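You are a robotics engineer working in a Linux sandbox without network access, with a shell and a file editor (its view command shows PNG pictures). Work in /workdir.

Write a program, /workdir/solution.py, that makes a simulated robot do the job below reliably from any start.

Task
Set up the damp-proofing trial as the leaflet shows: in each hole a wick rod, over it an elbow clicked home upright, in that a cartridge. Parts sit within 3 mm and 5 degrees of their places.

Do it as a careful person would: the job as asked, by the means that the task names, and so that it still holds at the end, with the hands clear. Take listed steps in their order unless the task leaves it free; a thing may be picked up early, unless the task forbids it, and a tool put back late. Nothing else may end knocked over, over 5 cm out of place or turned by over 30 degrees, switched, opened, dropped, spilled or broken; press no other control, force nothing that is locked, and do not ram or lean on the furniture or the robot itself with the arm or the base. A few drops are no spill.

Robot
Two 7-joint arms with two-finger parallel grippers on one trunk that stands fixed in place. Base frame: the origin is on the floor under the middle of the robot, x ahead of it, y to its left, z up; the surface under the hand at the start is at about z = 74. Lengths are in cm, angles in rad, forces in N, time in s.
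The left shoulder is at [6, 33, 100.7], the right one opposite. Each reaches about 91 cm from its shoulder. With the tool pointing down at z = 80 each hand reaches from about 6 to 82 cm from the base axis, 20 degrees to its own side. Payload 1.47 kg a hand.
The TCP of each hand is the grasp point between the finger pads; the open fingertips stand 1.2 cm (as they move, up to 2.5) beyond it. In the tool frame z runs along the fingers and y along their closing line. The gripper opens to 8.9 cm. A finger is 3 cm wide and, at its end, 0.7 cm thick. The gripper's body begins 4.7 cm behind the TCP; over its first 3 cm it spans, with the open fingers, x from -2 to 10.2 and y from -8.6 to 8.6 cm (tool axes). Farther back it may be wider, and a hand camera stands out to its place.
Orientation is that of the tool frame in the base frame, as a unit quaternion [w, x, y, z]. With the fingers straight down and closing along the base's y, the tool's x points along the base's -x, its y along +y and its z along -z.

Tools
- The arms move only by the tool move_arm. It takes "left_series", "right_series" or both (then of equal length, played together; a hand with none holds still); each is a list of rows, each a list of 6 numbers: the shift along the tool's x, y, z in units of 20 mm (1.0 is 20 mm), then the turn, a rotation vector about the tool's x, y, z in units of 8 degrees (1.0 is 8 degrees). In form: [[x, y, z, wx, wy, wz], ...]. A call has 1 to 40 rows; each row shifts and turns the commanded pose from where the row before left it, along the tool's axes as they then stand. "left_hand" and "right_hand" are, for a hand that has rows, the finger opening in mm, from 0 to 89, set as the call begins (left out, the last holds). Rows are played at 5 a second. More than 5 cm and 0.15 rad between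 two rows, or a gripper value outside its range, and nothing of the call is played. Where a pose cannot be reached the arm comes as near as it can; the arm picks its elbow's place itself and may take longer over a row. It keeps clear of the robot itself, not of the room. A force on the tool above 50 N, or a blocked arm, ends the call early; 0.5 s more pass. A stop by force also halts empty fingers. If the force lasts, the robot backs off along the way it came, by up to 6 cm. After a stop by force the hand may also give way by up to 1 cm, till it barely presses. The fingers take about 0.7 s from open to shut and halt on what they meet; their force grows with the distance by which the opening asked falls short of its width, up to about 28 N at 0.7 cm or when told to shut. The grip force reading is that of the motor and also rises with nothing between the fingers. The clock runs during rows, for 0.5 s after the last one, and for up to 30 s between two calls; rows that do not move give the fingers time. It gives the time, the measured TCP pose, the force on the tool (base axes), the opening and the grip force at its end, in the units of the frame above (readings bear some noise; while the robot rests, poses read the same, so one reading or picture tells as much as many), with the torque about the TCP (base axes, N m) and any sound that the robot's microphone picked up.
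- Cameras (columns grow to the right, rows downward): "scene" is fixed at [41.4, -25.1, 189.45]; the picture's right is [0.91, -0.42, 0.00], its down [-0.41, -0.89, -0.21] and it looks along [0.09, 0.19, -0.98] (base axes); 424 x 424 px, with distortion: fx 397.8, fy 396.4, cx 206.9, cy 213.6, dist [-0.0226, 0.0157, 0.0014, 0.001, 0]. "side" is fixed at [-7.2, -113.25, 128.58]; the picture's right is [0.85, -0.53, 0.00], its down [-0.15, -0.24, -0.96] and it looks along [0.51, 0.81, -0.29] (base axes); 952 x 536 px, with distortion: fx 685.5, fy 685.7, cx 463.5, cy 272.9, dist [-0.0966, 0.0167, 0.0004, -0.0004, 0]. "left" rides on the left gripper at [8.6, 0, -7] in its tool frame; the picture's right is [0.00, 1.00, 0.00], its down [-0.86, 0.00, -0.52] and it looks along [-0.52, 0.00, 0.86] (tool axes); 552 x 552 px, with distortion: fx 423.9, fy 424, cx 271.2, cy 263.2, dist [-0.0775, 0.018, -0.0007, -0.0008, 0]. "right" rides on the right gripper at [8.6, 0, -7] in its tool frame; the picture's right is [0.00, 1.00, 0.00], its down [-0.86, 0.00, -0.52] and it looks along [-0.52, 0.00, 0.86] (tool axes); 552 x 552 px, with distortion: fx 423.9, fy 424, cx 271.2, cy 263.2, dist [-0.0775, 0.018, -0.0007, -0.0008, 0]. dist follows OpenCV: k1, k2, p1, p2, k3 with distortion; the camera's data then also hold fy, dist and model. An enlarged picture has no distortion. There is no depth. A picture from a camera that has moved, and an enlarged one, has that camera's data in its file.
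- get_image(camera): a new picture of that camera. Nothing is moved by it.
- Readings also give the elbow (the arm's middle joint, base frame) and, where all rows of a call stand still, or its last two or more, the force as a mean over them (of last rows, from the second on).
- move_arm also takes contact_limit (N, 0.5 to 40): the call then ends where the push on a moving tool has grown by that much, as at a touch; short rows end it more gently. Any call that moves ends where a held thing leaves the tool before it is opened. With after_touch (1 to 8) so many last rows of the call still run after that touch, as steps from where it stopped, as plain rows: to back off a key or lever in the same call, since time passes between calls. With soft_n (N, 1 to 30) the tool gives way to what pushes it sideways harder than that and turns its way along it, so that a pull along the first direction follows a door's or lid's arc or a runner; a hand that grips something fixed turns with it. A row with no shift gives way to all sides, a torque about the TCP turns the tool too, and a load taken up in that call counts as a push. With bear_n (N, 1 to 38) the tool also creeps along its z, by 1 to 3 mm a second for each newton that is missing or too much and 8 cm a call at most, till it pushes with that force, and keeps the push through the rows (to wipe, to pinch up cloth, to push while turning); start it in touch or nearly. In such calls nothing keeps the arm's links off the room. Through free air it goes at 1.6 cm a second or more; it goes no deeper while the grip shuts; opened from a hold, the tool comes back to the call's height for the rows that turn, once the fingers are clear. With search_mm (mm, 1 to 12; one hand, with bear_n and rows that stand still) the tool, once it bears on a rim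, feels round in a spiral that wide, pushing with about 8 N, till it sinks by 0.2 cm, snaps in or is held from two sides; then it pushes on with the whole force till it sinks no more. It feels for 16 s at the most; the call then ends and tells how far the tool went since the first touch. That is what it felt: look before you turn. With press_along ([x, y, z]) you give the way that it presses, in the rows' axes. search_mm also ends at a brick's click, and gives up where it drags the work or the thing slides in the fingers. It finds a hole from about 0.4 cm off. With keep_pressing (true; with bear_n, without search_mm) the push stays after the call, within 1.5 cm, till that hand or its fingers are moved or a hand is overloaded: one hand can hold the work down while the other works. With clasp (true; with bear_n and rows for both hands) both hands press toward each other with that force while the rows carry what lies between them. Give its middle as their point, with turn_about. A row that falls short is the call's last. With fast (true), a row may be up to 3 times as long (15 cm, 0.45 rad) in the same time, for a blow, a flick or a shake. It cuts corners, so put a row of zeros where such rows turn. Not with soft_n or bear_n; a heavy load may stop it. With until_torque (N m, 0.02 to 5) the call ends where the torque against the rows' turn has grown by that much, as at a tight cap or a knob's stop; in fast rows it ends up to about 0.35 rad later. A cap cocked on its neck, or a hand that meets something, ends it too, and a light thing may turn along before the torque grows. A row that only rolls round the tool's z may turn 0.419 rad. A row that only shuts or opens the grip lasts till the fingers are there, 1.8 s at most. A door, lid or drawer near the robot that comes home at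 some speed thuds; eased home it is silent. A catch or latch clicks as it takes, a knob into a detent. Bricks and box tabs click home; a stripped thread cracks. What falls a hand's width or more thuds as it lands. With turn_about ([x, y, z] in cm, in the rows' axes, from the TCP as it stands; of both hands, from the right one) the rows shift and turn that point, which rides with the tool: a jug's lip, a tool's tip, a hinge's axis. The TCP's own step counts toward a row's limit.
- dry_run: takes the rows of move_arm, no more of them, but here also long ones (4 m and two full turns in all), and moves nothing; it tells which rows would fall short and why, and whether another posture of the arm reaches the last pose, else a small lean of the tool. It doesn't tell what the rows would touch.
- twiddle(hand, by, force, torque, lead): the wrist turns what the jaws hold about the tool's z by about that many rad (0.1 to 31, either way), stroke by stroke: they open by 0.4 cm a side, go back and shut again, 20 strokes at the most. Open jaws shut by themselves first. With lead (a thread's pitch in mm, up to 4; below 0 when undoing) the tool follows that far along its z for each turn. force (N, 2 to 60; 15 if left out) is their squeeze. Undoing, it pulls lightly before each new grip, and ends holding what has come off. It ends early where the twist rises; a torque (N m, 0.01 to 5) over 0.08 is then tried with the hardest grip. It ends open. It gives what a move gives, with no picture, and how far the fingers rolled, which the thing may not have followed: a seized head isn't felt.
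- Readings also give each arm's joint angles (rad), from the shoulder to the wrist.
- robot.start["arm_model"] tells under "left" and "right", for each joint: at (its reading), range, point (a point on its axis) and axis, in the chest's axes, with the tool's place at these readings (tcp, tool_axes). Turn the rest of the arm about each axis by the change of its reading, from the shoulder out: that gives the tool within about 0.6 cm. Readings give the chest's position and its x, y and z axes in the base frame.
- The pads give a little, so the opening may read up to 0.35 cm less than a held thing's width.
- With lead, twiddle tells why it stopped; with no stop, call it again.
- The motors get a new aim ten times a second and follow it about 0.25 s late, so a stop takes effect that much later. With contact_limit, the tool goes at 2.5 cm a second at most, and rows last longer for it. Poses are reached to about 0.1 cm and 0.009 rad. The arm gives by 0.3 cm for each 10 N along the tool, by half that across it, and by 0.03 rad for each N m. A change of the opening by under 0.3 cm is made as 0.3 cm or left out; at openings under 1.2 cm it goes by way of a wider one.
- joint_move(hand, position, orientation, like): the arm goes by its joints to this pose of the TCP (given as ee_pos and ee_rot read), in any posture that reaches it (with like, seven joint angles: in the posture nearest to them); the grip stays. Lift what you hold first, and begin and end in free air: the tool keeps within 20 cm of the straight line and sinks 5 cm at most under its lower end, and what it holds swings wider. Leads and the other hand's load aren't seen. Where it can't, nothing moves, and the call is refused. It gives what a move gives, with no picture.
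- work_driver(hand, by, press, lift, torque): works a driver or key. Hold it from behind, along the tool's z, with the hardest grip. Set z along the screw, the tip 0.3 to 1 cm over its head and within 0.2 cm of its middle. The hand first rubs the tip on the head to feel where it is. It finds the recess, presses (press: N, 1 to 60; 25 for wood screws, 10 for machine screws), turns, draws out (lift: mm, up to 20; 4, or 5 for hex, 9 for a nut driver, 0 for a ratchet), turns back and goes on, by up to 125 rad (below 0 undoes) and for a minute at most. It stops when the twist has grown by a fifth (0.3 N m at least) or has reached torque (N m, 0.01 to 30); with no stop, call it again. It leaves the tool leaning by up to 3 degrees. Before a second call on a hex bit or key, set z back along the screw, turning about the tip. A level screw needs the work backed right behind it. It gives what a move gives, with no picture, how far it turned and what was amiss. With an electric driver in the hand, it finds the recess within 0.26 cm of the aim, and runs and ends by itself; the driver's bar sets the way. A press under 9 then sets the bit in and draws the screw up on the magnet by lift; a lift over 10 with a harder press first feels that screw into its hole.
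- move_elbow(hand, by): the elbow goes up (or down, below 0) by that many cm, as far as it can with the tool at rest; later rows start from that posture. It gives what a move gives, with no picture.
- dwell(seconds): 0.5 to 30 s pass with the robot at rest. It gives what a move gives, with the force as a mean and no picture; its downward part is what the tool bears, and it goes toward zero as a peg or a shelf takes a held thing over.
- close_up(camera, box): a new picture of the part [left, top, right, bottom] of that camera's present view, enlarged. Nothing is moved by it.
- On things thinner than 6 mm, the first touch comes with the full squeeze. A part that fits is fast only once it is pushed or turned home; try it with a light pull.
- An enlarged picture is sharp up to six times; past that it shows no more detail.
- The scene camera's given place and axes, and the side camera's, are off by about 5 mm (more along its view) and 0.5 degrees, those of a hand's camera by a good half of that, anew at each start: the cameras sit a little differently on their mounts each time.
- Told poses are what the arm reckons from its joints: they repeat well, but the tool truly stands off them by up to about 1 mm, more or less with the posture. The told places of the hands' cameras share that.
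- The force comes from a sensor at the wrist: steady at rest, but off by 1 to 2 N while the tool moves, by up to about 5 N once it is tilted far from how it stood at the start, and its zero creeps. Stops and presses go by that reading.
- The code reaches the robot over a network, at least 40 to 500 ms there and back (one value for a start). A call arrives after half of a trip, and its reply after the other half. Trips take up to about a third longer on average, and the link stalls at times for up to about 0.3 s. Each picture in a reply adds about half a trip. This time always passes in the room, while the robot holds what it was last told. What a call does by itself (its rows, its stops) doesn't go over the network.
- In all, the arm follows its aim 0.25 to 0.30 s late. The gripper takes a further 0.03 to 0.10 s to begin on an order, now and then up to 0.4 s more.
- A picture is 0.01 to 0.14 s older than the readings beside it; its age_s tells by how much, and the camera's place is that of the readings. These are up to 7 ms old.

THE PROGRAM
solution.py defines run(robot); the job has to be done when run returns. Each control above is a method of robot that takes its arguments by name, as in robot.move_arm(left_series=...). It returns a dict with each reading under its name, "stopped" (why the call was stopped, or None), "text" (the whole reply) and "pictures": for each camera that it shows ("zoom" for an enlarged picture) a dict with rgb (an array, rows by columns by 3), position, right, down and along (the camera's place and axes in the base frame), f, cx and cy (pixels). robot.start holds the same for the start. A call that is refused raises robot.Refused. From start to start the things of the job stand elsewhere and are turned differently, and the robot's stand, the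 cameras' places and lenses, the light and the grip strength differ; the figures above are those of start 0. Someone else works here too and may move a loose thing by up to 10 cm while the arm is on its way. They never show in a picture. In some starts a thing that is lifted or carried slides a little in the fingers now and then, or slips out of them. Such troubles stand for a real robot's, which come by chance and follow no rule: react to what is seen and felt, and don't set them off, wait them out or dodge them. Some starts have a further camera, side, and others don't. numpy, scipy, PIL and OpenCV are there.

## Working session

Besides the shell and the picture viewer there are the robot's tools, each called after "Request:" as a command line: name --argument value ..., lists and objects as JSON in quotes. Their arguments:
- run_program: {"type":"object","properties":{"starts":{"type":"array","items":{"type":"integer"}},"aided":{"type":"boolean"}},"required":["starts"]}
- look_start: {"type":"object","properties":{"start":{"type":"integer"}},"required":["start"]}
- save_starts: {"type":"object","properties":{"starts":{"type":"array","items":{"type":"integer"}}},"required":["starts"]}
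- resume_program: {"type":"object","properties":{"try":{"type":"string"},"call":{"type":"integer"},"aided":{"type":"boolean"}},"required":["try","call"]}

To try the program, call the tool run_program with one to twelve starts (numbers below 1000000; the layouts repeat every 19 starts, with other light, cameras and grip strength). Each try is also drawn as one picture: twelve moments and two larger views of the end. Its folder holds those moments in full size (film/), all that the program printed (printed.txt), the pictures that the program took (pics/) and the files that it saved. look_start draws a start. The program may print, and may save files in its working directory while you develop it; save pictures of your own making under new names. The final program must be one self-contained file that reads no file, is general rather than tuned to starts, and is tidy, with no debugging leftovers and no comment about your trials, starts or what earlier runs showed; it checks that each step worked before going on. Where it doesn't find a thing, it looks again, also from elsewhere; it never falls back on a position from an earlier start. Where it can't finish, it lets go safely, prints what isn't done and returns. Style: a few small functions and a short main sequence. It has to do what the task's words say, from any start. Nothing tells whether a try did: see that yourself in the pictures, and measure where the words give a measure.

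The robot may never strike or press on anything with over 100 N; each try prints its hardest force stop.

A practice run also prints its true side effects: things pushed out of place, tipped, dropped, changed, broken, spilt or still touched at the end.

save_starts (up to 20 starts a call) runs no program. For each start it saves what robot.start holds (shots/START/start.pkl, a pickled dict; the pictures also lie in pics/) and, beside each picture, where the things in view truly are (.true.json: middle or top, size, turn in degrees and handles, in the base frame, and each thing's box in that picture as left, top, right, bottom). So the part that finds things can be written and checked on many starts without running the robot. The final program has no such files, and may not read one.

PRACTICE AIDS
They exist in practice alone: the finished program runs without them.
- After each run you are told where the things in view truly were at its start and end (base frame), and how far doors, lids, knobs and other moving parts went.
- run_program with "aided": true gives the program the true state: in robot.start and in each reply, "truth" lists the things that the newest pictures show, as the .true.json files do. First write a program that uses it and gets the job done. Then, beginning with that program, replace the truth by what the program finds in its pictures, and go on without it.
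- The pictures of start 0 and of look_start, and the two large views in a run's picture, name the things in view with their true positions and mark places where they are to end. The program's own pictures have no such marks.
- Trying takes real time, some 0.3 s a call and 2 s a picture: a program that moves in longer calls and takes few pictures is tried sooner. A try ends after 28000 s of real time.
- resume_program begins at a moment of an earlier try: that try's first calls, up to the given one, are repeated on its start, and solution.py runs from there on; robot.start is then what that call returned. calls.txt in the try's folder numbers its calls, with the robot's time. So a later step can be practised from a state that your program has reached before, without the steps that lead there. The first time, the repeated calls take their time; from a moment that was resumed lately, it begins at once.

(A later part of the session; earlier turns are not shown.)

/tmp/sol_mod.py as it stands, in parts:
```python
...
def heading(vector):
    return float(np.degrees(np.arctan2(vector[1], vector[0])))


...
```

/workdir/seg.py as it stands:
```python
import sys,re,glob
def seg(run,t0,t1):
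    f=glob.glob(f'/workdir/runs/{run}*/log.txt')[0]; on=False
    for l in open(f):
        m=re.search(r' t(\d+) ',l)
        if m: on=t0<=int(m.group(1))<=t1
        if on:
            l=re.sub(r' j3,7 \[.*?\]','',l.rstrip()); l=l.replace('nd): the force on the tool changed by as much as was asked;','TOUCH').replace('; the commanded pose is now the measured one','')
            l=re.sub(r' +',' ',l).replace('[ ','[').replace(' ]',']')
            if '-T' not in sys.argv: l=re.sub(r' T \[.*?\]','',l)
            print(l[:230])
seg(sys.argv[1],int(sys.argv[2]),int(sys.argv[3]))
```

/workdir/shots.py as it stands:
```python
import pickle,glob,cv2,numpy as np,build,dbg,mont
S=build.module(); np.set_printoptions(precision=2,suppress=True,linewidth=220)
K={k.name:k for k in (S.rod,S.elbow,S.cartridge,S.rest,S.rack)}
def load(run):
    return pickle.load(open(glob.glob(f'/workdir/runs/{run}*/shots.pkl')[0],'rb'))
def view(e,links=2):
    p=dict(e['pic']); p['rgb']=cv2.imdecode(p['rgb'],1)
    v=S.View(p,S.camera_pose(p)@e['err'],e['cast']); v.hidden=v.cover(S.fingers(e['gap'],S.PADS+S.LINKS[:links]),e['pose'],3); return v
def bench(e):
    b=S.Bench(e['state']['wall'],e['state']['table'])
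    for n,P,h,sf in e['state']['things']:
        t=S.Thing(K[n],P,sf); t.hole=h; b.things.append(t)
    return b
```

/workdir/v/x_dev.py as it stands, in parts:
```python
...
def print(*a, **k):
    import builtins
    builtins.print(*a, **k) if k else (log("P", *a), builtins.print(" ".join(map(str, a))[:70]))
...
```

Request:
run_program --starts '[2,3,4,5,7,8,9,10,11,12]' --aided true

```text
start 2: the program ran to its end; ended at 915 s after 521 calls; force stops 0; side effects: none; picture: runs/018_start2/film.png
truly, at the start (base frame, cm): wick rod middle [39.4, 14.7, 76.0], turned -101.0 degrees; fluid cartridge middle [43.2, -14.8, 81.2], turned 63.0 degrees; wick rod middle [38.5, 10.3, 76.0], turned -101.0 degrees; fluid cartridge middle [35.2, -17.4, 81.2], turned -39.0 degrees; wick rod middle [37.7, 6.0, 76.0], turned -101.0 degrees; fluid cartridge middle [68.4, -9.2, 81.2], turned -88.0 degrees; wick rod middle [36.8, 1.6, 76.0], turned -101.0 degrees; fluid cartridge middle [45.1, -8.3, 76.1], turned 91.0 degrees; wick rod middle [35.9, -2.8, 76.0], turned -101.0 degrees; fluid cartridge middle [46.3, -41.0, 81.2], turned -60.0 degrees; feed elbow middle [45.1, 49.6, 76.5], turned -111.0 degrees; feed elbow middle [37.8, 37.7, 76.5], turned -74.0 degrees; feed elbow middle [41.2, 25.9, 76.5], turned -99.0 degrees; feed elbow middle [58.8, 41.0, 76.5], turned -73.0 degrees; feed elbow middle [49.4, 32.0, 76.5], turned -102.0 degrees; wick rest middle [37.7, 5.9, 74.9], turned -101.0 degrees
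truly, at the end (base frame, cm): wick rod middle [58.8, -17.0, 80.9], turned -90.0 degrees; fluid cartridge middle [51.3, 13.0, 89.4], turned 78.0 degrees; wick rod middle [58.8, -7.0, 80.9], turned -90.0 degrees; fluid cartridge middle [51.3, -7.0, 89.5], turned -40.0 degrees; wick rod middle [58.8, 3.0, 80.9], turned -90.0 degrees; fluid cartridge middle [51.3, 23.0, 89.5], turned -43.0 degrees; wick rod middle [58.8, 13.0, 80.9], turned -90.0 degrees; fluid cartridge middle [51.3, -17.0, 89.5], turned -81.0 degrees; wick rod middle [58.8, 23.0, 80.9], turned -90.0 degrees; fluid cartridge middle [51.3, 3.0, 89.5], turned -15.0 degrees; feed elbow middle [53.5, -7.0, 82.3], turned -90.0 degrees; feed elbow middle [53.5, -17.0, 82.3], turned -90.0 degrees; feed elbow middle [53.5, 13.0, 82.3], turned -90.0 degrees; feed elbow middle [53.5, 3.0, 82.3], turned -90.0 degrees; feed elbow middle [53.5, 23.0, 82.3], turned -90.0 degrees
Setback: the elbow is not where it was

start 3: the program ran to its end; ended at 580 s after 308 calls; force stops 0; side effects: none; picture: runs/018_start3/film.png
truly, at the start (base frame, cm): wick rod middle [45.6, 12.4, 76.0], turned -92.0 degrees; fluid cartridge middle [55.8, 6.8, 81.2], turned 33.0 degrees; wick rod middle [45.4, 7.9, 76.0], turned -92.0 degrees; fluid cartridge middle [46.2, -14.4, 81.2], turned 8.0 degrees; wick rod middle [45.2, 3.5, 76.0], turned -92.0 degrees; fluid cartridge middle [53.5, -11.4, 81.2], turned -6.0 degrees; wick rod middle [45.1, -1.0, 76.0], turned -92.0 degrees; fluid cartridge middle [44.6, -31.9, 81.2], turned 90.0 degrees; wick rod middle [44.9, -5.5, 76.0], turned -92.0 degrees; fluid cartridge middle [65.7, -17.4, 81.2], turned 33.0 degrees; feed elbow middle [50.8, 58.6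, 76.5], turned -60.0 degrees; feed elbow middle [40.5, 49.4, 76.5], turned -116.0 degrees; feed elbow middle [40.8, 36.3, 76.5], turned -103.0 degrees; feed elbow middle [64.6, 54.5, 76.5], turned -77.0 degrees; feed elbow middle [60.1, 44.4, 76.5], turned -76.0 degrees; cartridge block middle [54.0, -23.0, 75.4], turned -90.0 degrees
truly, at the end (base frame, cm): wick rod middle [63.8, 33.0, 80.9], turned -90.0 degrees; fluid cartridge middle [79.2, -20.9, 81.2], turned -2.0 degrees; wick rod middle [63.8, 3.0, 80.9], turned -90.0 degrees; fluid cartridge middle [55.2, -34.9, 81.2], turned -22.0 degrees; wick rod middle [63.8, 23.0, 80.9], turned -90.0 degrees; fluid cartridge middle [67.3, -35.1, 81.2], turned -36.0 degrees; wick rod middle [45.1, -1.3, 76.0], turned -92.0 degrees; fluid cartridge middle [44.6, -31.9, 81.2], turned 90.0 degrees; wick rod middle [63.8, 13.0, 80.9], turned -90.0 degrees; fluid cartridge middle [74.4, -16.9, 76.1], turned 92.0 degrees; feed elbow middle [50.8, 58.6, 76.5], turned -60.0 degrees; feed elbow middle [40.5, 49.4, 76.5], turned -116.0 degrees; feed elbow middle [40.8, 36.3, 76.5], turned -103.0 degrees; feed elbow middle [64.6, 54.5, 76.5], turned -77.0 degrees; feed elbow middle [60.1, 44.4, 76.5], turned -76.0 degrees
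Setback: no room at the wick rod
Stopped (no wick rod can be taken). Not done: wick rod 1, elbow 5, elb

start 4: the program ran to its end; ended at 950 s after 573 calls; force stops 0; side effects: none; picture: runs/018_start4/film.png
truly, at the start (base frame, cm): wick rod middle [46.4, 22.3, 76.0], turned -88.0 degrees; fluid cartridge middle [76.2, -36.7, 81.2], turned -133.0 degrees; wick rod middle [46.5, 17.8, 76.0], turned -88.0 degrees; fluid cartridge middle [56.3, -38.9, 81.2], turned -24.0 degrees; wick rod middle [46.7, 13.5, 76.0], turned -88.0 degrees; fluid cartridge middle [60.3, 1.0, 81.2], turned 35.0 degrees; wick rod middle [46.8, 9.0, 76.0], turned -88.0 degrees; fluid cartridge middle [51.6, -13.1, 81.2], turned 24.0 degrees; wick rod middle [47.0, 4.5, 76.0], turned -88.0 degrees; fluid cartridge middle [60.0, -12.2, 81.2], turned 69.0 degrees; feed elbow middle [46.0, 49.3, 76.5], turned -61.0 degrees; feed elbow middle [58.1, 29.1, 76.5], turned -53.0 degrees; feed elbow middle [48.0, 38.0, 76.5], turned -83.0 degrees; feed elbow middle [63.4, 49.4, 76.5], turned -61.0 degrees; feed elbow middle [63.5, 41.5, 76.5], turned -98.0 degrees
truly, at the end (base frame, cm): wick rod middle [68.8, -12.0, 80.9], turned -90.0 degrees; fluid cartridge middle [61.4, 18.0, 89.5], turned -88.0 degrees; wick rod middle [68.8, -2.0, 80.9], turned -90.0 degrees; fluid cartridge middle [61.4, 8.0, 89.5], turned 21.0 degrees; wick rod middle [68.8, 8.0, 80.9], turned -90.0 degrees; fluid cartridge middle [61.3, 28.0, 89.5], turned 52.0 degrees; wick rod middle [68.8, 18.0, 80.9], turned -90.0 degrees; fluid cartridge middle [61.3, -2.0, 89.5], turned 39.0 degrees; wick rod middle [68.8, 28.0, 80.9], turned -90.0 degrees; fluid cartridge middle [61.4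, -12.0, 89.5], turned 69.0 degrees; feed elbow middle [63.5, 8.0, 82.3], turned -90.0 degrees; feed elbow middle [63.5, 28.0, 82.3], turned -90.0 degrees; feed elbow middle [63.5, -2.0, 82.3], turned -90.0 degrees; feed elbow middle [63.5, 18.0, 82.3], turned -90.0 degrees; feed elbow middle [63.5, -12.0, 82.3], turned -90.0 degrees
Setback: stopped in row 8 (left hand): the held thing left the tool; t
Setback: the cartridge is not where it was

start 5: the program ran to its end; ended at 901 s after 514 calls; force stops 0; side effects: none; picture: runs/018_start5/film.png
truly, at the start (base frame, cm): wick rod middle [42.4, 27.0, 76.0], turned -100.0 degrees; fluid cartridge middle [39.0, -10.1, 81.2], turned 49.0 degrees; wick rod middle [41.6, 22.6, 76.0], turned -100.0 degrees; fluid cartridge middle [63.9, -36.7, 81.2], turned -156.0 degrees; wick rod middle [40.9, 18.3, 76.0], turned -100.0 degrees; fluid cartridge middle [67.2, -21.9, 81.2], turned 86.0 degrees; wick rod middle [40.1, 13.9, 76.0], turned -100.0 degrees; fluid cartridge middle [47.3, -42.7, 81.2], turned -12.0 degrees; wick rod middle [39.3, 9.4, 76.0], turned -100.0 degrees; fluid cartridge middle [48.7, -2.6, 81.2], turned -80.0 degrees; feed elbow middle [47.5, 52.8, 76.5], turned -95.0 degrees; feed elbow middle [37.3, 42.0, 76.5], turned -90.0 degrees; feed elbow middle [38.4, 36.6, 76.5], turned -101.0 degrees; feed elbow middle [58.6, 42.3, 76.5], turned -117.0 degrees; feed elbow middle [49.3, 37.3, 76.5], turned -105.0 degrees; wick rest middle [40.9, 18.2, 74.9], turned -100.0 degrees
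truly, at the end (base frame, cm): wick rod middle [58.8, -12.0, 80.9], turned 90.0 degrees; fluid cartridge middle [51.3, -12.0, 89.4], turned 49.0 degrees; wick rod middle [58.8, -2.0, 80.9], turned 90.0 degrees; fluid cartridge middle [51.3, 8.0, 89.4], turned -111.0 degrees; wick rod middle [58.8, 8.0, 80.9], turned -90.0 degrees; fluid cartridge middle [51.3, 18.0, 89.4], turned 176.0 degrees; wick rod middle [58.8, 18.0, 80.9], turned -90.0 degrees; fluid cartridge middle [51.3, -2.0, 89.5], turned 33.0 degrees; wick rod middle [58.8, 28.0, 80.9], turned -90.0 degrees; fluid cartridge middle [51.2, 28.0, 89.4], turned -65.0 degrees; feed elbow middle [53.5, 28.0, 82.3], turned -90.0 degrees; feed elbow middle [53.5, -2.0, 82.3], turned -90.0 degrees; feed elbow middle [53.5, 8.0, 82.3], turned -90.0 degrees; feed elbow middle [53.5, -12.0, 82.3], turned -90.0 degrees; feed elbow middle [53.5, 18.0, 82.3], turned -90.0 degrees

start 7: the program ran to its end; ended at 1009 s after 543 calls; force stops 0; side effects: none; picture: runs/018_start7/film.png
truly, at the start (base frame, cm): wick rod middle [35.8, 13.7, 76.0], turned -72.0 degrees; fluid cartridge middle [29.0, -31.3, 81.2], turned 14.0 degrees; wick rod middle [37.2, 9.4, 76.0], turned -72.0 degrees; fluid cartridge middle [66.4, -5.4, 81.2], turned -33.0 degrees; wick rod middle [38.6, 5.3, 76.0], turned -72.0 degrees; fluid cartridge middle [32.1, -16.7, 81.2], turned -84.0 degrees; wick rod middle [39.9, 1.0, 76.0], turned -72.0 degrees; fluid cartridge middle [78.7, -28.2, 81.2], turned 1.0 degrees; wick rod middle [41.3, -3.3, 76.0], turned -72.0 degrees; fluid cartridge middle [39.6, -19.7, 81.2], turned -178.0 degrees; feed elbow middle [30.5, 44.6, 76.5], turned -116.0 degrees; feed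 elbow middle [42.5, 27.5, 76.5], turned -87.0 degrees; feed elbow middle [32.2, 35.4, 76.5], turned -113.0 degrees; feed elbow middle [55.8, 35.7, 76.5], turned -94.0 degrees; feed elbow middle [46.6, 36.3, 76.5], turned -83.0 degrees; wick rest middle [38.6, 5.2, 74.9], turned -72.0 degrees
truly, at the end (base frame, cm): wick rod middle [53.8, 23.0, 80.9], turned -90.0 degrees; fluid cartridge middle [29.0, -31.3, 81.2], turned 14.0 degrees; wick rod middle [53.8, 13.0, 80.9], turned -90.0 degrees; fluid cartridge middle [66.4, -5.4, 81.2], turned -33.0 degrees; wick rod middle [53.8, -17.0, 80.9], turned -90.0 degrees; fluid cartridge middle [48.8, -48.8, 81.2], turned -129.0 degrees; wick rod middle [53.7, 3.0, 80.9], turned -90.0 degrees; fluid cartridge middle [78.7, -28.2, 81.2], turned 1.0 degrees; wick rod middle [53.8, -7.0, 80.9], turned -90.0 degrees; fluid cartridge middle [38.7, -46.8, 81.3], turned 137.0 degrees; feed elbow middle [48.5, 13.0, 82.3], turned -90.0 degrees; feed elbow middle [48.5, 23.0, 82.3], turned -90.0 degrees; feed elbow middle [48.5, 3.0, 82.3], turned -90.0 degrees; feed elbow middle [55.8, 35.7, 76.5], turned -94.0 degrees; feed elbow middle [48.5, -7.0, 82.3], turned -90.0 degrees
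Setback: the elbow has slid too far in the fingers
Setback: stopped in row 7 (left hand): the force on the tool changed b
Setback: stopped in row 7 (left hand): the force on the tool changed b
Setback: stopped in row 6 (left hand): the force on the tool changed b
Setback: stopped in row 7 (left hand): the force on the tool changed b
Setback: stopped in row 6 (left hand): the force on the tool changed b
Setback: stopped in row 6 (left hand): the force on the tool changed b
Setback: stopped in row 7 (left hand): the force on the tool changed b
Setback: stopped in row 6 (left hand): the force on the tool changed b
Setback: stopped in row 7 (left hand): the force on the tool changed b
Setback: stopped in row 7 (left hand): the force on the tool changed b
Setback: stopped in row 7 (left hand): the force on the tool changed b
Setback: stopped in row 7 (left hand): the force on the tool changed b
Setback: stopped in row 7 (left hand): the force on the tool changed b
Setback: stopped in row 6 (left hand): the force on the tool changed b
Setback: stopped in row 7 (left hand): the force on the tool changed b
Setback: stopped in row 7 (left hand): the force on the tool changed b
Stopped (too many setbacks). Not done: elbow 1, cartridge 5, cartridge

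start 8: the program ran to its end; ended at 368 s after 212 calls; force stops 0; side effects: none; picture: runs/018_start8/film.png
truly, at the start (base frame, cm): wick rod middle [35.9, 6.6, 76.0], turned -82.0 degrees; fluid cartridge middle [65.8, -49.3, 81.2], turned -50.0 degrees; wick rod middle [36.5, 2.2, 76.0], turned -82.0 degrees; fluid cartridge middle [72.6, -30.4, 81.2], turned 55.0 degrees; wick rod middle [37.1, -2.2, 76.0], turned -82.0 degrees; fluid cartridge middle [48.7, -7.2, 81.2], turned -47.0 degrees; wick rod middle [37.8, -6.6, 76.0], turned -82.0 degrees; fluid cartridge middle [46.8, -50.3, 81.2], turned -140.0 degrees; wick rod middle [38.5, -11.1, 76.0], turned -82.0 degrees; fluid cartridge middle [35.3, -47.7, 81.2], turned -11.0 degrees; feed elbow middle [46.1, 40.0, 76.5], turned -63.0 degrees; feed elbow middle [35.6, 30.4, 76.5], turned -104.0 degrees; feed elbow middle [39.9, 17.4, 76.5], turned -114.0 degrees; feed elbow middle [50.0, 33.0, 76.5], turned -89.0 degrees; feed elbow middle [49.2, 19.1, 76.5], turned -79.0 degrees; wick rest middle [37.2, -2.2, 74.9], turned -82.0 degrees
truly, at the end (base frame, cm): wick rod middle [58.8, 18.0, 80.9], turned -90.0 degrees; fluid cartridge middle [65.8, -49.3, 81.2], turned -50.0 degrees; wick rod middle [58.8, 8.0, 80.9], turned -90.0 degrees; fluid cartridge middle [72.6, -30.4, 81.2], turned 55.0 degrees; wick rod middle [58.8, -2.0, 80.9], turned -90.0 degrees; fluid cartridge middle [67.7, 31.7, 81.2], turned -2.0 degrees; wick rod middle [52.7, -22.0, 77.9], turned -89.0 degrees; fluid cartridge middle [46.8, -50.3, 81.2], turned -140.0 degrees; wick rod middle [58.8, -12.0, 80.9], turned -90.0 degrees; fluid cartridge middle [35.3, -47.7, 81.2], turned -11.0 degrees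; feed elbow middle [46.1, 40.0, 76.5], turned -63.0 degrees; feed elbow middle [35.6, 30.4, 76.5], turned -104.0 degrees; feed elbow middle [39.9, 17.4, 76.5], turned -114.0 degrees; feed elbow middle [50.0, 33.0, 76.5], turned -89.0 degrees; feed elbow middle [49.2, 18.4, 76.5], turned -79.0 degrees
Stopped (the wick rod is not home). Not done: wick rod 1, elbow 5, elb

start 9: the program ran to its end; ended at 1023 s after 532 calls; force stops 0; side effects: none; picture: runs/018_start9/film.png
truly, at the start (base frame, cm): wick rod middle [43.5, 33.3, 76.0], turned -101.0 degrees; fluid cartridge middle [59.5, -36.1, 81.2], turned 6.0 degrees; wick rod middle [42.7, 28.9, 76.0], turned -101.0 degrees; fluid cartridge middle [52.5, -5.1, 81.2], turned 9.0 degrees; wick rod middle [41.8, 24.6, 76.0], turned -101.0 degrees; fluid cartridge middle [46.5, -34.6, 81.2], turned 1.0 degrees; wick rod middle [41.0, 20.2, 76.0], turned -101.0 degrees; fluid cartridge middle [61.6, -17.5, 81.2], turned 31.0 degrees; wick rod middle [40.1, 15.8, 76.0], turned -101.0 degrees; fluid cartridge middle [41.5, -13.9, 81.2], turned 171.0 degrees; feed elbow middle [54.6, 54.3, 76.5], turned -98.0 degrees; feed elbow middle [43.5, 48.0, 76.5], turned -120.0 degrees; feed elbow middle [41.5, 40.7, 76.5], turned -72.0 degrees; feed elbow middle [63.0, 45.4, 76.5], turned -60.0 degrees; feed elbow middle [54.9, 37.8, 76.5], turned -100.0 degrees; wick rest middle [41.8, 24.6, 74.9], turned -101.0 degrees
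truly, at the end (base frame, cm): wick rod middle [63.8, 33.0, 80.9], turned -90.0 degrees; fluid cartridge middle [59.5, -36.1, 81.2], turned 6.0 degrees; wick rod middle [63.8, 13.0, 80.9], turned 90.0 degrees; fluid cartridge middle [78.8, -21.2, 81.3], turned -6.0 degrees; wick rod middle [63.8, -7.0, 80.9], turned -90.0 degrees; fluid cartridge middle [46.5, -34.6, 81.2], turned 1.0 degrees; wick rod middle [63.8, 3.0, 80.9], turned -90.0 degrees; fluid cartridge middle [61.6, -17.5, 81.2], turned 31.0 degrees; wick rod middle [63.8, 23.0, 80.9], turned -90.0 degrees; fluid cartridge middle [70.7, -35.0, 81.2], turned 141.0 degrees; feed elbow middle [58.5, 3.0, 82.3], turned -90.0 degrees; feed elbow middle [58.5, 13.0, 82.3], turned -90.0 degrees; feed elbow middle [58.5, 23.0, 82.3], turned -90.0 degrees; feed elbow middle [63.0, 45.4, 76.5], turned -60.0 degrees; feed elbow middle [58.5, 33.0, 82.3], turned -90.0 degrees
Setback: stopped in row 7 (left hand): the force on the tool changed b
Setback: stopped in row 6 (left hand): the force on the tool changed b
Setback: stopped in row 6 (left hand): the force on the tool changed b
Setback: stopped in row 7 (left hand): the force on the tool changed b
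Setback: stopped in row 7 (left hand): the force on the tool changed b
Setback: stopped in row 6 (left hand): the force on the tool changed b
Setback: stopped in row 7 (left hand): the force on the tool changed b
Setback: stopped in row 6 (left hand): the force on the tool changed b
Setback: stopped in row 6 (left hand): the force on the tool changed b
Setback: stopped in row 7 (left hand): the force on the tool changed b
Setback: stopped in row 6 (left hand): the force on the tool changed b
Setback: stopped in row 6 (left hand): the force on the tool changed b
Setback: stopped in row 7 (left hand): the force on the tool changed b
Setback: stopped in row 6 (left hand): the force on the tool changed b
Setback: stopped in row 6 (left hand): the force on the tool changed b
Setback: stopped in row 6 (left hand): the force on the tool changed b
Stopped (too many setbacks). Not done: elbow 1, cartridge 5, cartridge

start 10: the program ran to its end; ended at 1031 s after 541 calls; force stops 0; side effects: none; picture: runs/018_start10/film.png
truly, at the start (base frame, cm): wick rod middle [41.2, 29.3, 76.0], turned -89.0 degrees; fluid cartridge middle [77.4, -12.0, 81.2], turned -129.0 degrees; wick rod middle [41.3, 24.8, 76.0], turned -89.0 degrees; fluid cartridge middle [55.5, 23.3, 81.2], turned -158.0 degrees; wick rod middle [41.3, 20.5, 76.0], turned -89.0 degrees; fluid cartridge middle [76.1, 3.1, 81.2], turned 83.0 degrees; wick rod middle [41.4, 16.0, 76.0], turned -89.0 degrees; fluid cartridge middle [55.9, 12.4, 81.2], turned 114.0 degrees; wick rod middle [41.5, 11.5, 76.0], turned -89.0 degrees; fluid cartridge middle [54.1, -29.1, 81.2], turned -103.0 degrees; feed elbow middle [45.9, 62.0, 76.5], turned -119.0 degrees; feed elbow middle [43.8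, 38.4, 76.5], turned -118.0 degrees; feed elbow middle [43.7, 48.1, 76.5], turned -89.0 degrees; feed elbow middle [66.4, 59.6, 76.5], turned -120.0 degrees; feed elbow middle [54.9, 46.1, 76.5], turned -73.0 degrees; cartridge block middle [54.0, -18.0, 75.4], turned -90.0 degrees
truly, at the end (base frame, cm): wick rod middle [63.8, -2.0, 80.9], turned 90.0 degrees; fluid cartridge middle [56.2, 18.0, 89.4], turned -99.0 degrees; wick rod middle [63.8, 38.0, 80.9], turned 90.0 degrees; fluid cartridge middle [56.2, -2.0, 89.5], turned -174.0 degrees; wick rod middle [63.8, 8.0, 80.9], turned -90.0 degrees; fluid cartridge middle [56.3, 38.0, 89.5], turned 113.0 degrees; wick rod middle [63.8, 18.0, 80.9], turned -90.0 degrees; fluid cartridge middle [56.2, 8.0, 89.5], turned 99.0 degrees; wick rod middle [63.8, 28.0, 80.9], turned -90.0 degrees; fluid cartridge middle [56.3, 28.0, 89.4], turned -58.0 degrees; feed elbow middle [58.5, 18.0, 82.3], turned -90.0 degrees; feed elbow middle [58.5, 28.0, 82.3], turned -90.0 degrees; feed elbow middle [58.5, 8.0, 82.3], turned -90.0 degrees; feed elbow middle [58.5, -2.0, 82.3], turned -90.0 degrees; feed elbow middle [58.5, 38.0, 82.3], turned -90.0 degrees
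Setback: the elbow is not where it was

start 11: the program ran to its end; ended at 989 s after 488 calls; force stops 0; side effects: none; picture: runs/018_start11/film.png
truly, at the start (base frame, cm): wick rod middle [24.7, 14.0, 76.0], turned -82.0 degrees; fluid cartridge middle [38.6, -9.3, 81.2], turned -104.0 degrees; wick rod middle [25.3, 9.6, 76.0], turned -82.0 degrees; fluid cartridge middle [46.8, -45.9, 81.2], turned -175.0 degrees; wick rod middle [25.9, 5.3, 76.0], turned -82.0 degrees; fluid cartridge middle [32.1, -46.3, 81.2], turned -40.0 degrees; wick rod middle [26.5, 0.8, 76.0], turned -82.0 degrees; fluid cartridge middle [63.8, -29.9, 81.2], turned 46.0 degrees; wick rod middle [27.2, -3.6, 76.0], turned -82.0 degrees; fluid cartridge middle [37.1, -23.0, 81.2], turned 143.0 degrees; feed elbow middle [37.0, 45.5, 76.5], turned -112.0 degrees; feed elbow middle [34.2, 39.2, 76.5], turned -78.0 degrees; feed elbow middle [27.1, 27.8, 76.5], turned -70.0 degrees; feed elbow middle [49.7, 36.2, 76.5], turned -73.0 degrees; feed elbow middle [40.1, 33.4, 76.5], turned -93.0 degrees; cartridge block middle [39.0, -38.0, 75.4], turned -90.0 degrees
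truly, at the end (base frame, cm): wick rod middle [48.8, 18.0, 80.9], turned -90.0 degrees; fluid cartridge middle [41.2, -12.1, 89.5], turned -104.0 degrees; wick rod middle [48.7, -22.0, 80.9], turned -89.0 degrees; fluid cartridge middle [41.4, -2.0, 89.5], turned -115.0 degrees; wick rod middle [48.8, -12.0, 80.9], turned -90.0 degrees; fluid cartridge middle [41.3, 8.0, 89.4], turned 35.0 degrees; wick rod middle [48.8, 8.0, 80.9], turned -90.0 degrees; fluid cartridge middle [41.3, 17.9, 89.5], turned 91.0 degrees; wick rod middle [48.8, -2.0, 80.9], turned -90.0 degrees; fluid cartridge middle [41.2, -22.1, 89.5], turned 143.0 degrees; feed elbow middle [43.5, -2.0, 82.3], turned -90.0 degrees; feed elbow middle [43.5, -22.0, 82.3], turned -90.0 degrees; feed elbow middle [43.5, 18.0, 82.3], turned -90.0 degrees; feed elbow middle [43.5, 8.0, 82.3], turned -90.0 degrees; feed elbow middle [43.5, -12.0, 82.3], turned -90.0 degrees; cartridge block middle [39.0, -38.0, 75.4], turned -90.0 degrees

start 12: the program ran to its end; ended at 945 s after 541 calls; force stops 0; side effects: none; picture: runs/018_start12/film.png
truly, at the start (base frame, cm): wick rod middle [34.8, 32.9, 76.0], turned -98.0 degrees; fluid cartridge middle [44.3, -9.1, 81.2], turned 163.0 degrees; wick rod middle [34.2, 28.5, 76.0], turned -98.0 degrees; fluid cartridge middle [30.0, -7.0, 81.2], turned 134.0 degrees; wick rod middle [33.6, 24.2, 76.0], turned -98.0 degrees; fluid cartridge middle [48.2, -33.5, 81.2], turned 112.0 degrees; wick rod middle [33.0, 19.7, 76.0], turned -98.0 degrees; fluid cartridge middle [32.0, -34.6, 81.2], turned -113.0 degrees; wick rod middle [32.4, 15.2, 76.0], turned -98.0 degrees; fluid cartridge middle [33.8, -15.9, 81.2], turned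 20.0 degrees; feed elbow middle [35.7, 58.8, 76.5], turned -75.0 degrees; feed elbow middle [30.0, 50.0, 76.5], turned -97.0 degrees; feed elbow middle [31.5, 43.6, 76.5], turned -100.0 degrees; feed elbow middle [56.1, 53.6, 76.5], turned -123.0 degrees; feed elbow middle [41.4, 40.8, 76.5], turned -94.0 degrees; cartridge block middle [44.0, -23.0, 75.4], turned -90.0 degrees
truly, at the end (base frame, cm): wick rod middle [53.8, -7.0, 80.9], turned 90.0 degrees; fluid cartridge middle [46.3, 23.0, 89.5], turned -167.0 degrees; wick rod middle [53.8, 13.0, 80.9], turned -90.0 degrees; fluid cartridge middle [46.3, 3.0, 89.5], turned 134.0 degrees; wick rod middle [53.8, 3.0, 80.9], turned 90.0 degrees; fluid cartridge middle [46.3, 13.0, 89.4], turned 157.0 degrees; wick rod middle [53.8, 23.0, 80.9], turned -90.0 degrees; fluid cartridge middle [46.2, 33.0, 89.5], turned -38.0 degrees; wick rod middle [53.8, 33.0, 80.9], turned -90.0 degrees; fluid cartridge middle [46.3, -7.0, 89.4], turned 19.0 degrees; feed elbow middle [48.5, -7.0, 82.3], turned -90.0 degrees; feed elbow middle [48.5, 3.0, 82.3], turned -90.0 degrees; feed elbow middle [48.5, 13.0, 82.3], turned -90.0 degrees; feed elbow middle [48.5, 23.0, 82.3], turned -90.0 degrees; feed elbow middle [48.5, 33.0, 82.3], turned -90.0 degrees
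Setback: no room at the wick rod
```

```bash
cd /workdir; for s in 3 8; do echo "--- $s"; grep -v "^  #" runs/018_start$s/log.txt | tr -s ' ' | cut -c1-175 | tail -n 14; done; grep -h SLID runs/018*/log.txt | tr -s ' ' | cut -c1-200
```

```text
--- 3
> press left 0.08 False 
> press left -0.1 True 
> regrip True
== t330 real 371 left wick rod at [45.37 7.69 76. ] -> 1 grip 1 [-2.2 4. 0. ] [0.4 4. 0. ] open 3.2 3.2
> pick est-true [-0.02 -0.04 -0. ] axis [ 1. -0.04 -0. ] true [45.4, 7.7, 76.0] yaw -92.0 tilt 90 ft [75.3, 76.7]
> pick est-true [ 0.21 -0.02 0. ] axis [ 1. -0.04 -0. ] true [45.4, 7.7, 76.0] yaw -92.0 tilt 90 ft [75.3, 76.7]
> grip shift [ 0.15 -0.01 0. ] turn [-0. 0.13 -0.01] est-true [ 0.03 -0.05 0.08] axis [ 1. -0. -0.] true [54.0, 2.9, 80.9] yaw -90.0 tilt 90 ft [80.2, 81.6]
> press left -0.02 False 
> press left -0.11 True 
> regrip True
> stock [('wick rod', 7), ('elbow', 5), ('cartridge', 4)]
> stock [('wick rod', 8), ('elbow', 5), ('cartridge', 5)]
P Stopped (no wick rod can be taken). Not done: wick rod 1, elbow 5, elbow 4, elbow 3, elbow 2, elbow 1, cartridge 5, cartridge 4, cartridge 3, cartridge 2, cartridge 1
END t580 real 603 cpu 100
--- 8
> wall right [55.9 -1.94 73.95] [0.03 0.02 0.09] False
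== t312 real 358 right wick rod at [37.76 -6.62 76. ] -> 0 grip 1 [ 7.9 4. -0. ] [0.1 4. 0. ] open 3.2 3.2
> pick est-true [-0.05 0.06 -0. ] axis [ 0.99 0.15 -0. ] true [37.8, -6.6, 76.0] yaw -82.0 tilt 90 ft [75.3, 76.7]
> pick est-true [-0.02 0.07 -0. ] axis [ 0.99 0.15 -0. ] true [37.8, -6.6, 76.0] yaw -82.0 tilt 90 ft [75.3, 76.7]
> grip shift [1.14 0.01 0.42] turn [-0.02 -3.41 -0.04] SLID est-true [-0.04 0.02 0.05] axis [1. 0.01 0.06] true [48.2, -22.0, 80.3] yaw -90.0 tilt 94 ft [79.3, 81.4]
> press left 0.03 False 
> regrip False
> regrip False
> regrip False
> regrip False
> regrip False
! finish: the wick rod is not home
P Stopped (the wick rod is not home). Not done: wick rod 1, elbow 5, elbow 4, elbow 3, elbow 2, elbow 1, cartridge 5, cartridge 4, cartridge 3, cartridge 2, cartridge 1
END t368 real 399 cpu 39
> grip shift [ 0.2 -0.02 0.3 ] turn [-0.66 -4.17 0.07] SLID est-true [-0.05 -0.08 0.04] axis [ 1. -0. 0.07] true [43.3, -6.9, 81.9] yaw -90.0 tilt 94 ft [79.1, 84.7]
> grip shift [-0.03 -0.09 1.86] turn [ 0.09 -0.77 -0.03] SLID est-true [0.03 0.15 0.03] axis [ 0.01 -0. 1. ] true [67.6, 31.8, 81.9] yaw -2.0 tilt 0 ft [74.6, 89.1]
> grip shift [1.14 0.01 0.42] turn [-0.02 -3.41 -0.04] SLID est-true [-0.04 0.02 0.05] axis [1. 0.01 0.06] true [48.2, -22.0, 80.3] yaw -90.0 tilt 94 ft [79.3, 81.4]
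```

```bash
cd /workdir && grep -v "^  #" runs/018_start7/log.txt | tr -s ' ' | cut -c1-175 | grep -n -B12 -A14 "slid too far" | head -48; echo; grep -v "^  #" runs/018_start9/log.txt | tr -s ' ' | cut -c1-175 | grep -m1 -B4 -A3 "^P Setback"
```

```text
63-> pick est-true [ 0.03 -0.01 0.01] axis [ 0.92 -0.39 -0. ] true [32.2, 35.4, 76.5] yaw -113.0 tilt 90 ft [74.0, 79.1]
64-> grip shift [-0.01 -0.01 -0.1 ] turn [-0.01 -0.54 -0.05] est-true [-0.06 -0.04 0.01] axis [1. 0.01 0.01] true [43.5, 3.1, 82.4] yaw -90.0 tilt 90 ft [79.8, 84.9]
65-> press left -0.07 True snap
66-== t557 real 549 left elbow at [46.71 36.42 76.56] -> [34.66 27.16 75.17] grip 7 [-172.5 0. 0. ] [179.9 0. -0. ] open 4.7 4.7
67-> pick est-true [0.12 0.13 0.01] axis [ 0.99 0.13 -0. ] true [46.6, 36.3, 76.5] yaw -83.0 tilt 90 ft [74.0, 79.1]
68-> pick est-true [0.04 0.09 0.02] axis [ 0.99 0.13 -0. ] true [46.6, 36.3, 76.5] yaw -83.0 tilt 90 ft [74.0, 79.1]
69-> grip shift [ 0.03 -0.04 -0.06] turn [0.02 0.19 0.02] est-true [0.07 0.04 0.05] axis [ 1. -0. 0.01] true [36.9, 27.1, 79.0] yaw -91.0 tilt 90 ft [76.4, 81.6]
70-> press left 0.1 True 
71-== t598 real 584 left elbow at [36.94 27.16 76.55] -> 1 grip 0 [-0.1 4. 0. ] [-0.1 4. 0. ] open 4.35 4.35
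72-> pick est-true [0.03 0.02 0. ] axis [ 1. -0.01 -0. ] true [36.9, 27.1, 76.5] yaw -91.0 tilt 90 ft [74.0, 79.1]
73-> pick est-true [0.01 0. 0.01] axis [ 1. -0.01 0. ] true [36.9, 27.1, 76.5] yaw -91.0 tilt 90 ft [74.0, 79.1]
74-> grip shift [ 0.2 -0.02 0.3 ] turn [-0.66 -4.17 0.07] SLID est-true [-0.05 -0.08 0.04] axis [ 1. -0. 0.07] true [43.3, -6.9, 81.9] yaw -90.0 tilt 94 ft [79.1, 84.7]
75:! feed: the elbow has slid too far in the fingers
76:! deliver: the elbow has slid too far in the fingers
77:P Setback: the elbow has slid too far in the fingers
78-> set_down
79-> grip shift [0.14 0.04 0.34] turn [-0.58 -4.13 0.17] est-true [ 0.01 -0.06 0.02] axis [ 1. -0.01 0. ] true [38.8, -16.8, 78.9] yaw -90.0 tilt 90 ft [76.3, 81.4]
80-> press left 0.06 True 
81-> stock [('wick rod', 5), ('elbow', 5), ('cartridge', 5)]
82-== t648 real 631 left elbow at [ 38.85 -16.85 76.55] -> 1 grip 0 [-0.1 4. 0. ] [-0.1 4. 0. ] open 4.35 4.35
83-> pick est-true [0.07 0.03 0. ] axis [ 1. 0.01 -0. ] true [38.7, -16.9, 76.5] yaw -90.0 tilt 90 ft [74.0, 79.1]
84-> pick est-true [ 0.04 -0. 0.01] axis [1. 0.01 0. ] true [38.7, -16.9, 76.5] yaw -90.0 tilt 90 ft [74.0, 79.1]
85-> grip shift [-0.02 -0. -0.05] turn [-0.07 -0.49 0.03] est-true [-0.01 0.02 -0.05] axis [1. 0.01 0.01] true [43.5, -7.0, 82.4] yaw -90.0 tilt 90 ft [79.8, 84.9]
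86-> press left -0.09 True snap
87-== t689 real 667 left elbow at [55.98 35.82 76.55] -> [ 36.57 -16.84 75.17] grip 10 [-93.2 -0. -0. ] [-90.1 -0. -0. ] open 4.7 4.7
88-> pick est-true [0.06 0.06 0. ] axis [ 1. -0.05 0. ] true [55.8, 35.7, 76.5] yaw -94.0 tilt 90 ft [74.0, 79.1]
89-> pick est-true [0.01 0.03 0.01] axis [ 1. -0.06 0. ] true [55.8, 35.7, 76.5] yaw -94.0 tilt 90 ft [74.0, 79.1]
90-! take: stopped in row 7 (left hand): the force on the tool changed by as much as was asked; the commanded pose now lies on the row's line, as far along as the tool got
91-P Setback: stopped in row 7 (left hand): the force on the tool changed by as much as was asked; the commanded pose now lies on the row's line, as far along as the tool got

== t695 real 645 left elbow at [63.03 45.29 76.55] -> [44.68 4.96 75.17] grip 10 [-59.9 0. 0. ] [-90.1 0. -0. ] open 4.7 4.7
> pick est-true [-0.09 -0.1 -0. ] axis [0.87 0.5 0. ] true [63.0, 45.4, 76.5] yaw -60.0 tilt 90 ft [74.0, 79.1]
> pick est-true [-0.06 -0.04 -0. ] axis [0.87 0.5 0. ] true [63.0, 45.4, 76.5] yaw -60.0 tilt 90 ft [74.0, 79.1]
! take: stopped in row 7 (left hand): the force on the tool changed by as much as was asked; the commanded pose now lies on the row's line, as far along as the tool got
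P Setback: stopped in row 7 (left hand): the force on the tool changed by as much as was asked; the commanded pose now lies on the row's line, as far along as the tool got
> stock [('wick rod', 5), ('elbow', 5), ('cartridge', 5)]
== t720 real 662 left elbow at [62.93 45.36 76.55] -> [44.68 4.96 75.17] grip 9 [-90.1 0. 0. ] [-120.1 0. -0. ] open 4.7 4.7
> pick est-true [-0.06 -0.04 -0. ] axis [0.87 0.5 0. ] true [63.0, 45.4, 76.5] yaw -60.0 tilt 90 ft [74.0, 79.1]
```

```bash
cd /workdir && python3 seg.py 018_start7 698 716 -T | cut -c1-150; python3 seg.py 018_start9 704 716 -T| cut -c1-150; python3 seg.py 018_start8 326 352 | cut -c1-150; grep -v "^  #" runs/018_start3/log.txt | tr -s ' ' | cut -c1-175 | grep -B5 -A4 "^P Setback"
```

```text
 #351 t698 l J [53.7 35.91 96.72] [-93.1 -0.1 0.2] F [-0.1 -0.2 0.4] T [0.04 -0.01 0.] g 4.32
 #352 t700 l 3 [53.7 35.92 96.72] [-93.2 -0.1 0.1] F [-0.1 0.1 0.1] T [-0.01 -0.01 0.] g 4.72
 #353 shot 44 check_pick
> pick est-true [0.06 0.06 0.] axis [1. -0.05 0.] true [55.8, 35.7, 76.5] yaw -94.0 tilt 90 ft [74.0, 79.1]
 #355 t704 l 10 [53.53 35.93 86.23] [-93.1 -0.1 0.1] F [-0.4 0.1 0.1] T [-0.01 -0.04 0.02] g 4.72
 #356 shot 45 check_pick
> pick est-true [0.01 0.03 0.01] axis [1. -0.06 0.] true [55.8, 35.7, 76.5] yaw -94.0 tilt 90 ft [74.0, 79.1]
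 #357 t706 l 1 [53.51 35.91 85.23] [-93.2 -0.2 0.1] F [-0.2 0.4 0.3] T [-0.05 -0.02 0.02] g 4.72
 #358 t709 l 7 [53.51 35.82 79.84] [-93.1 -0. 0.2] F [-0.4 0.6 0.9] T [-0.09 -0.02 -0.01] g 4.72 TOUCH
 #359 t711 l 3 [53.52 35.8 79.85] [-93.2 -0.1 0.1] F [-0.2 0.4 0.8] T [-0.05 -0.01 -0.01] g 4.72
 #360 t712 l 4 [53.54 35.85 86.22] [-93.1 -0.2 0.2] F [-0.3 0.1 0.1] T [-0.02 -0.04 0.01] g 4.72
! take: stopped in row 7 (left haTOUCH the commanded pose now lies on the row's line, as far along as the tool got
P Setback: stopped in row 7 (left haTOUCH the commanded pose now lies on the row's line, as far along as the tool got
> stock [('wick rod', 5), ('elbow', 5), ('cartridge', 5)]
== t712 real 681 left elbow at [55.8 35.73 76.56] -> [36.57 -16.84 75.17] grip 10 [-93.3 -0. 0.] [-90.1 -0. -0.] open 4.7 4.7
 #362 t716 l 10 [53.52 35.88 96.66] [-93.2 -0.1 0.1] F [-0.4 0.2 -0.1] T [-0.02 -0.05 0.01] g 4.72
 #340 t705 l J [61.08 44.11 96.76] [-59.7 -0. 0.] F [0.6 0. -0.8] T [0.01 0.07 -0.03] g 4.32
 #341 t707 l 3 [61.09 44.09 96.75] [-59.7 -0. 0.] F [0.5 0. -0.8] T [0.03 0.06 -0.02] g 4.72
 #342 shot 42 check_pick
> pick est-true [-0.09 -0.1 -0.] axis [0.87 0.5 0.] true [63.0, 45.4, 76.5] yaw -60.0 tilt 90 ft [74.0, 79.1]
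 #344 t712 l 10 [60.91 44.17 86.25] [-59.9 0.1 -0.1] F [0.6 0. -0.7] T [0.02 0.07 -0.02] g 4.72
 #345 shot 43 check_pick
> pick est-true [-0.06 -0.04 -0.] axis [0.87 0.5 0.] true [63.0, 45.4, 76.5] yaw -60.0 tilt 90 ft [74.0, 79.1]
 #346 t714 l 2 [61.02 44.21 85.26] [-59.7 -0. 0.] F [0.4 0.2 0.] T [0. 0.03 -0.03] g 4.72
 #185 t326 r 7 [37.06 -6.7 77.46] [8.4 3.9 -0.1] F [0. 0.1 0.5] g 3.21
 #186 t327 r 3 [37.06 -6.7 77.46] [8.4 3.9 -0.1] F [0.3 0. 0.5] g 1.16
 #187 t329 r 5 [37. -6.68 80.05] [8.4 4. -0.1] F [0.2 0. 0.1] g 1.16
 #189 t334 r 23 [48.51 -21.98 82.38] [0.3 4. -0.1] F [0. -0.1 0.5] g 1.16
 #190 shot 24 gauge_grip
> grip shift [1.14 0.01 0.42] turn [-0.02 -3.41 -0.04] SLID est-true [-0.04 0.02 0.05] axis [1. 0.01 0.06] true [48.2, -22.0, 80.3] yaw -90.0 tilt 94 
 #191 t336 r 2 [49.77 -21.99 82.92] [-0. 0.7 -0.1] F [-0.2 0.2 0.2] g 1.16
 #192 t339 r 9 [53.13 -21.94 82.98] [-0. 0.7 -0.2] F [-0.3 0. 0.1] g 1.16
 #193 t340 r 1 [53.12 -21.94 82.9] [-0. 0.7 -0.2] F [-0.2 0.2 0.4] g 1.16
> press left 0.03 False
 #194 t341 r 3 [53.12 -21.93 82.9] [-0. 0.7 -0.2] F [-0.1 0.1 0.3] g 3.16
 #195 t344 r 7 [47. -21.93 81.36] [0.1 10.2 -0.] F [0.3 0.2 0.5] g 3.16
 #196 t346 r 3 [47. -21.92 81.32] [0.1 10.2 -0.1] F [0.3 0. 0.4] g 0.0
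 #197 t347 r 3 [47. -21.92 81.32] [0.1 10.2 -0.1] F [0. -0.1 0.2] g 3.21
> regrip False
 #198 t348 r 1 [47. -21.92 81.32] [0.1 10.2 -0.1] F [0.2 -0.2 0.4] g 3.21
 #199 t350 r 3 [47.07 -21.97 81.41] [0.1 10.2 -0.1] F [0.1 0. 0.3] g 0.0
 #200 t351 r 3 [47.07 -21.97 81.41] [0.1 10.2 -0.1] F [0.1 0.2 0.1] g 3.21
> regrip False
 #201 t352 r 1 [47.07 -21.97 81.41] [0.1 10.2 -0.1] F [0.1 0.1 0.1] g 3.21
> press left -0.15 True 
> regrip True
== t266 real 312 left wick rod at [44.92 -5.82 76. ] -> 2 grip 0 [-2. 12. 0.] [ 0.4 12. 0. ] open 3.2 3.2
! check_pick: no room at the wick rod
! take: no room at the wick rod
P Setback: no room at the wick rod
> stock [('wick rod', 6), ('elbow', 5), ('cartridge', 5)]
== t286 real 335 left wick rod at [44.84 -5.82 76. ] -> 2 grip 1 [-2.1 4. 0. ] [0.4 4. 0. ] open 3.2 3.2
> pick est-true [-0.02 -0.02 -0. ] axis [ 1. -0.04 -0. ] true [44.9, -5.8, 76.0] yaw -92.0 tilt 90 ft [75.3, 76.7]
> pick est-true [ 0.02 0. -0. ] axis [ 1. -0.04 -0. ] true [44.9, -5.8, 76.0] yaw -92.0 tilt 90 ft [75.3, 76.7]
```

```bash
cd /workdir && grep -h TOUCH <(python3 seg.py 018_start9 700 1020 -T) | grep "^ #" | cut -c1-120 | head -8; grep -h TOUCH <(python3 seg.py 018_start7 700 1020 -T) | grep "^ #" | cut -c1-120 | head -8; ls runs/018_start7/film | head -20; ls runs/018_start7/pics | tail -3; python3 - <<'E'
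from shots import *
L=load('018_start3')
for i,e in enumerate(L):
    if e['why'] in('check_pick','take_stock'):
        r=[(P[:3,3].round(1).tolist(),round(sf)) for n,P,h,sf in e['state']['things'] if n in('wick rod',) and h is None]
        q=[(P[:3,3].round(1).tolist(),round(S.heading(P[:3,0]))) for n,P,h,sf in e['state']['things'] if n in('wick rest',)]
        if 14<i<36: print(i,e['why'],r,q)
E
```

```text
 #347 t717 l 7 [60.99 44.22 79.81] [-60. 0.1 0.2] F [0.5 0.4 0.5] T [-0.05 0.02 0.] g 4.72 TOUCH
 #359 t738 l 6 [60.9 44.25 79.77] [-90.2 0.2 0.2] F [-0.2 0.9 0.2] T [-0.13 -0.02 -0.04] g 4.72 TOUCH
 #371 t757 l 6 [60.98 44.14 79.83] [-90.2 0.1 0.4] F [-0.3 1.1 1.] T [-0.18 -0.02 -0.05] g 4.72 TOUCH
 #383 t777 l 7 [60.98 44.23 79.83] [-90.2 0.1 -0.1] F [0.8 0.2 -0.3] T [-0.03 0.07 -0.02] g 4.72 TOUCH
 #395 t797 l 7 [60.92 44.2 79.79] [-90.2 0.2 0.1] F [0.4 0.9 -0.5] T [-0.13 0.03 -0.03] g 4.72 TOUCH
 #407 t816 l 6 [60.97 44.25 79.81] [-90.3 0.2 0.4] F [0.4 0.4 -0.2] T [-0.03 0.02 -0.02] g 4.72 TOUCH
 #419 t836 l 7 [60.91 44.17 79.84] [-90.2 0.1 0.1] F [0.2 0.8 -0.7] T [-0.1 0.02 -0.02] g 4.72 TOUCH
 #431 t855 l 6 [60.9 44.19 79.81] [-90.2 0.1 0.1] F [0.4 0.9 -0.6] T [-0.11 0.02 -0.02] g 4.72 TOUCH
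 #358 t709 l 7 [53.51 35.82 79.84] [-93.1 -0. 0.2] F [-0.4 0.6 0.9] T [-0.09 -0.02 -0.01] g 4.72 TOUCH
 #370 t728 l 7 [53.49 35.85 79.84] [-93.2 -0. 0.2] F [-0.1 0.4 0.6] T [-0.07 0. 0.01] g 4.72 TOUCH
 #382 t748 l 6 [53.49 35.79 79.81] [-93.4 0.2 0.1] F [-0.6 0.2 0.9] T [-0.05 -0.06 0.] g 4.72 TOUCH
 #394 t767 l 7 [53.56 35.87 79.81] [-93.4 0.2 0.1] F [-0.3 0.2 0.4] T [-0.02 -0.03 0.01] g 4.72 TOUCH
 #406 t786 l 6 [53.56 35.87 79.8] [-93.4 0.2 0.2] F [0.3 0.2 1.1] T [-0.07 0.04 0.04] g 4.72 TOUCH
 #418 t805 l 6 [53.46 35.88 79.82] [-93.4 0.2 0.1] F [-0.4 0.4 0.3] T [-0.03 -0.04 0.01] g 4.72 TOUCH
 #430 t825 l 7 [53.59 35.84 79.81] [-93.4 0.2 0.2] F [-0.5 -0.1 0.5] T [0.02 -0.06 0.] g 4.72 TOUCH
 #442 t844 l 6 [53.5 35.9 79.8] [-93.4 0.3 0.2] F [-0.2 0.2 0.8] T [-0.04 -0.03 0.01] g 4.72 TOUCH
00_0s.png
01_46s.png
02_89s.png
03_133s.png
04_189s.png
05_236s.png
06_330s.png
07_411s.png
08_570s.png
09_788s.png
10_877s.png
11_1009s.png
585_left.png
588_left.json
588_left.png
15 check_pick [([45.1, -5.3, 76.0], 48), ([44.9, -1.1, 76.0], 34), ([45.4, 7.8, 76.0], 29), ([45.4, 3.4, 76.0], 21), ([43.1, -1.0, 76.0], 31)] [([46.0, 3.7, 74.0], -2)]
16 check_pick [([44.9, -5.8, 76.0], 31), ([44.9, -1.1, 76.0], 34), ([45.4, 7.7, 76.0], 30), ([45.4, 3.4, 76.0], 21), ([43.4, -1.3, 76.0], 29)] [([45.4, 3.2, 74.0], -1)]
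18 check_pick [([44.9, -5.8, 76.0], 36), ([44.9, -1.1, 76.0], 34), ([45.4, 7.7, 76.0], 30), ([43.6, -1.3, 76.0], 24)] []
19 take_stock [([44.8, -5.8, 76.0], 29), ([44.9, -1.1, 76.0], 34), ([45.4, 7.7, 76.0], 32), ([43.6, -1.3, 76.0], 24)] [([45.7, 3.2, 74.0], -2)]
20 take_stock [([44.8, -5.8, 76.0], 29), ([44.9, -1.1, 76.0], 34), ([45.4, 7.7, 76.0], 32), ([43.6, -1.3, 76.0], 24)] [([45.1, 3.2, 74.0], -2)]
21 take_stock [([44.8, -5.8, 76.0], 29), ([44.9, -1.1, 76.0], 34), ([45.4, 7.7, 76.0], 32), ([43.6, -1.3, 76.0], 24)] [([45.2, 3.2, 74.0], -2)]
22 check_pick [([44.8, -5.8, 76.0], 29), ([44.9, -1.1, 76.0], 34), ([45.4, 7.7, 76.0], 32), ([43.6, -1.3, 76.0], 24)] [([45.2, 3.2, 74.0], -2)]
23 check_pick [([44.9, -5.8, 76.0], 28), ([44.9, -1.1, 76.0], 34), ([45.4, 7.7, 76.0], 31), ([44.6, -1.3, 76.0], 28)] [([45.2, 3.2, 74.0], -2)]
25 check_pick [([44.9, -1.1, 76.0], 34), ([45.4, 7.7, 76.0], 31), ([44.6, -1.3, 76.0], 28)] [([45.2, 3.2, 74.0], -2)]
26 check_pick [([44.9, -1.1, 76.0], 34), ([45.4, 7.7, 76.0], 30), ([45.0, -1.3, 76.0], 31)] [([45.2, 3.2, 74.0], -2)]
28 take_stock [([45.1, -1.3, 76.0], 23), ([45.1, -1.3, 76.0], 27)] [([45.2, 3.2, 74.0], -2)]
29 take_stock [([45.1, -1.3, 76.0], 23), ([45.1, -1.3, 76.0], 27)] [([45.2, 3.2, 74.0], -2)]
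30 take_stock [([45.1, -1.3, 76.0], 23), ([45.1, -1.3, 76.0], 27)] [([45.2, 3.2, 74.0], -2)]
31 take_stock [([45.1, -1.3, 76.0], 23), ([45.1, -1.3, 76.0], 27)] [([45.2, 3.2, 74.0], -2)]
32 take_stock [([45.1, -1.3, 76.0], 23), ([45.1, -1.3, 76.0], 27)] [([45.2, 3.2, 74.0], -2)]
33 take_stock [([45.1, -1.3, 76.0], 23), ([45.1, -1.3, 76.0], 27)] [([45.2, 3.2, 74.0], -2)]
34 take_stock [([45.1, -1.3, 76.0], 23), ([45.1, -1.3, 76.0], 27)] [([45.2, 3.2, 74.0], -2)]
35 take_stock [([45.1, -1.3, 76.0], 23), ([45.1, -1.3, 76.0], 27)] [([45.2, 3.2, 74.0], -2)]
```

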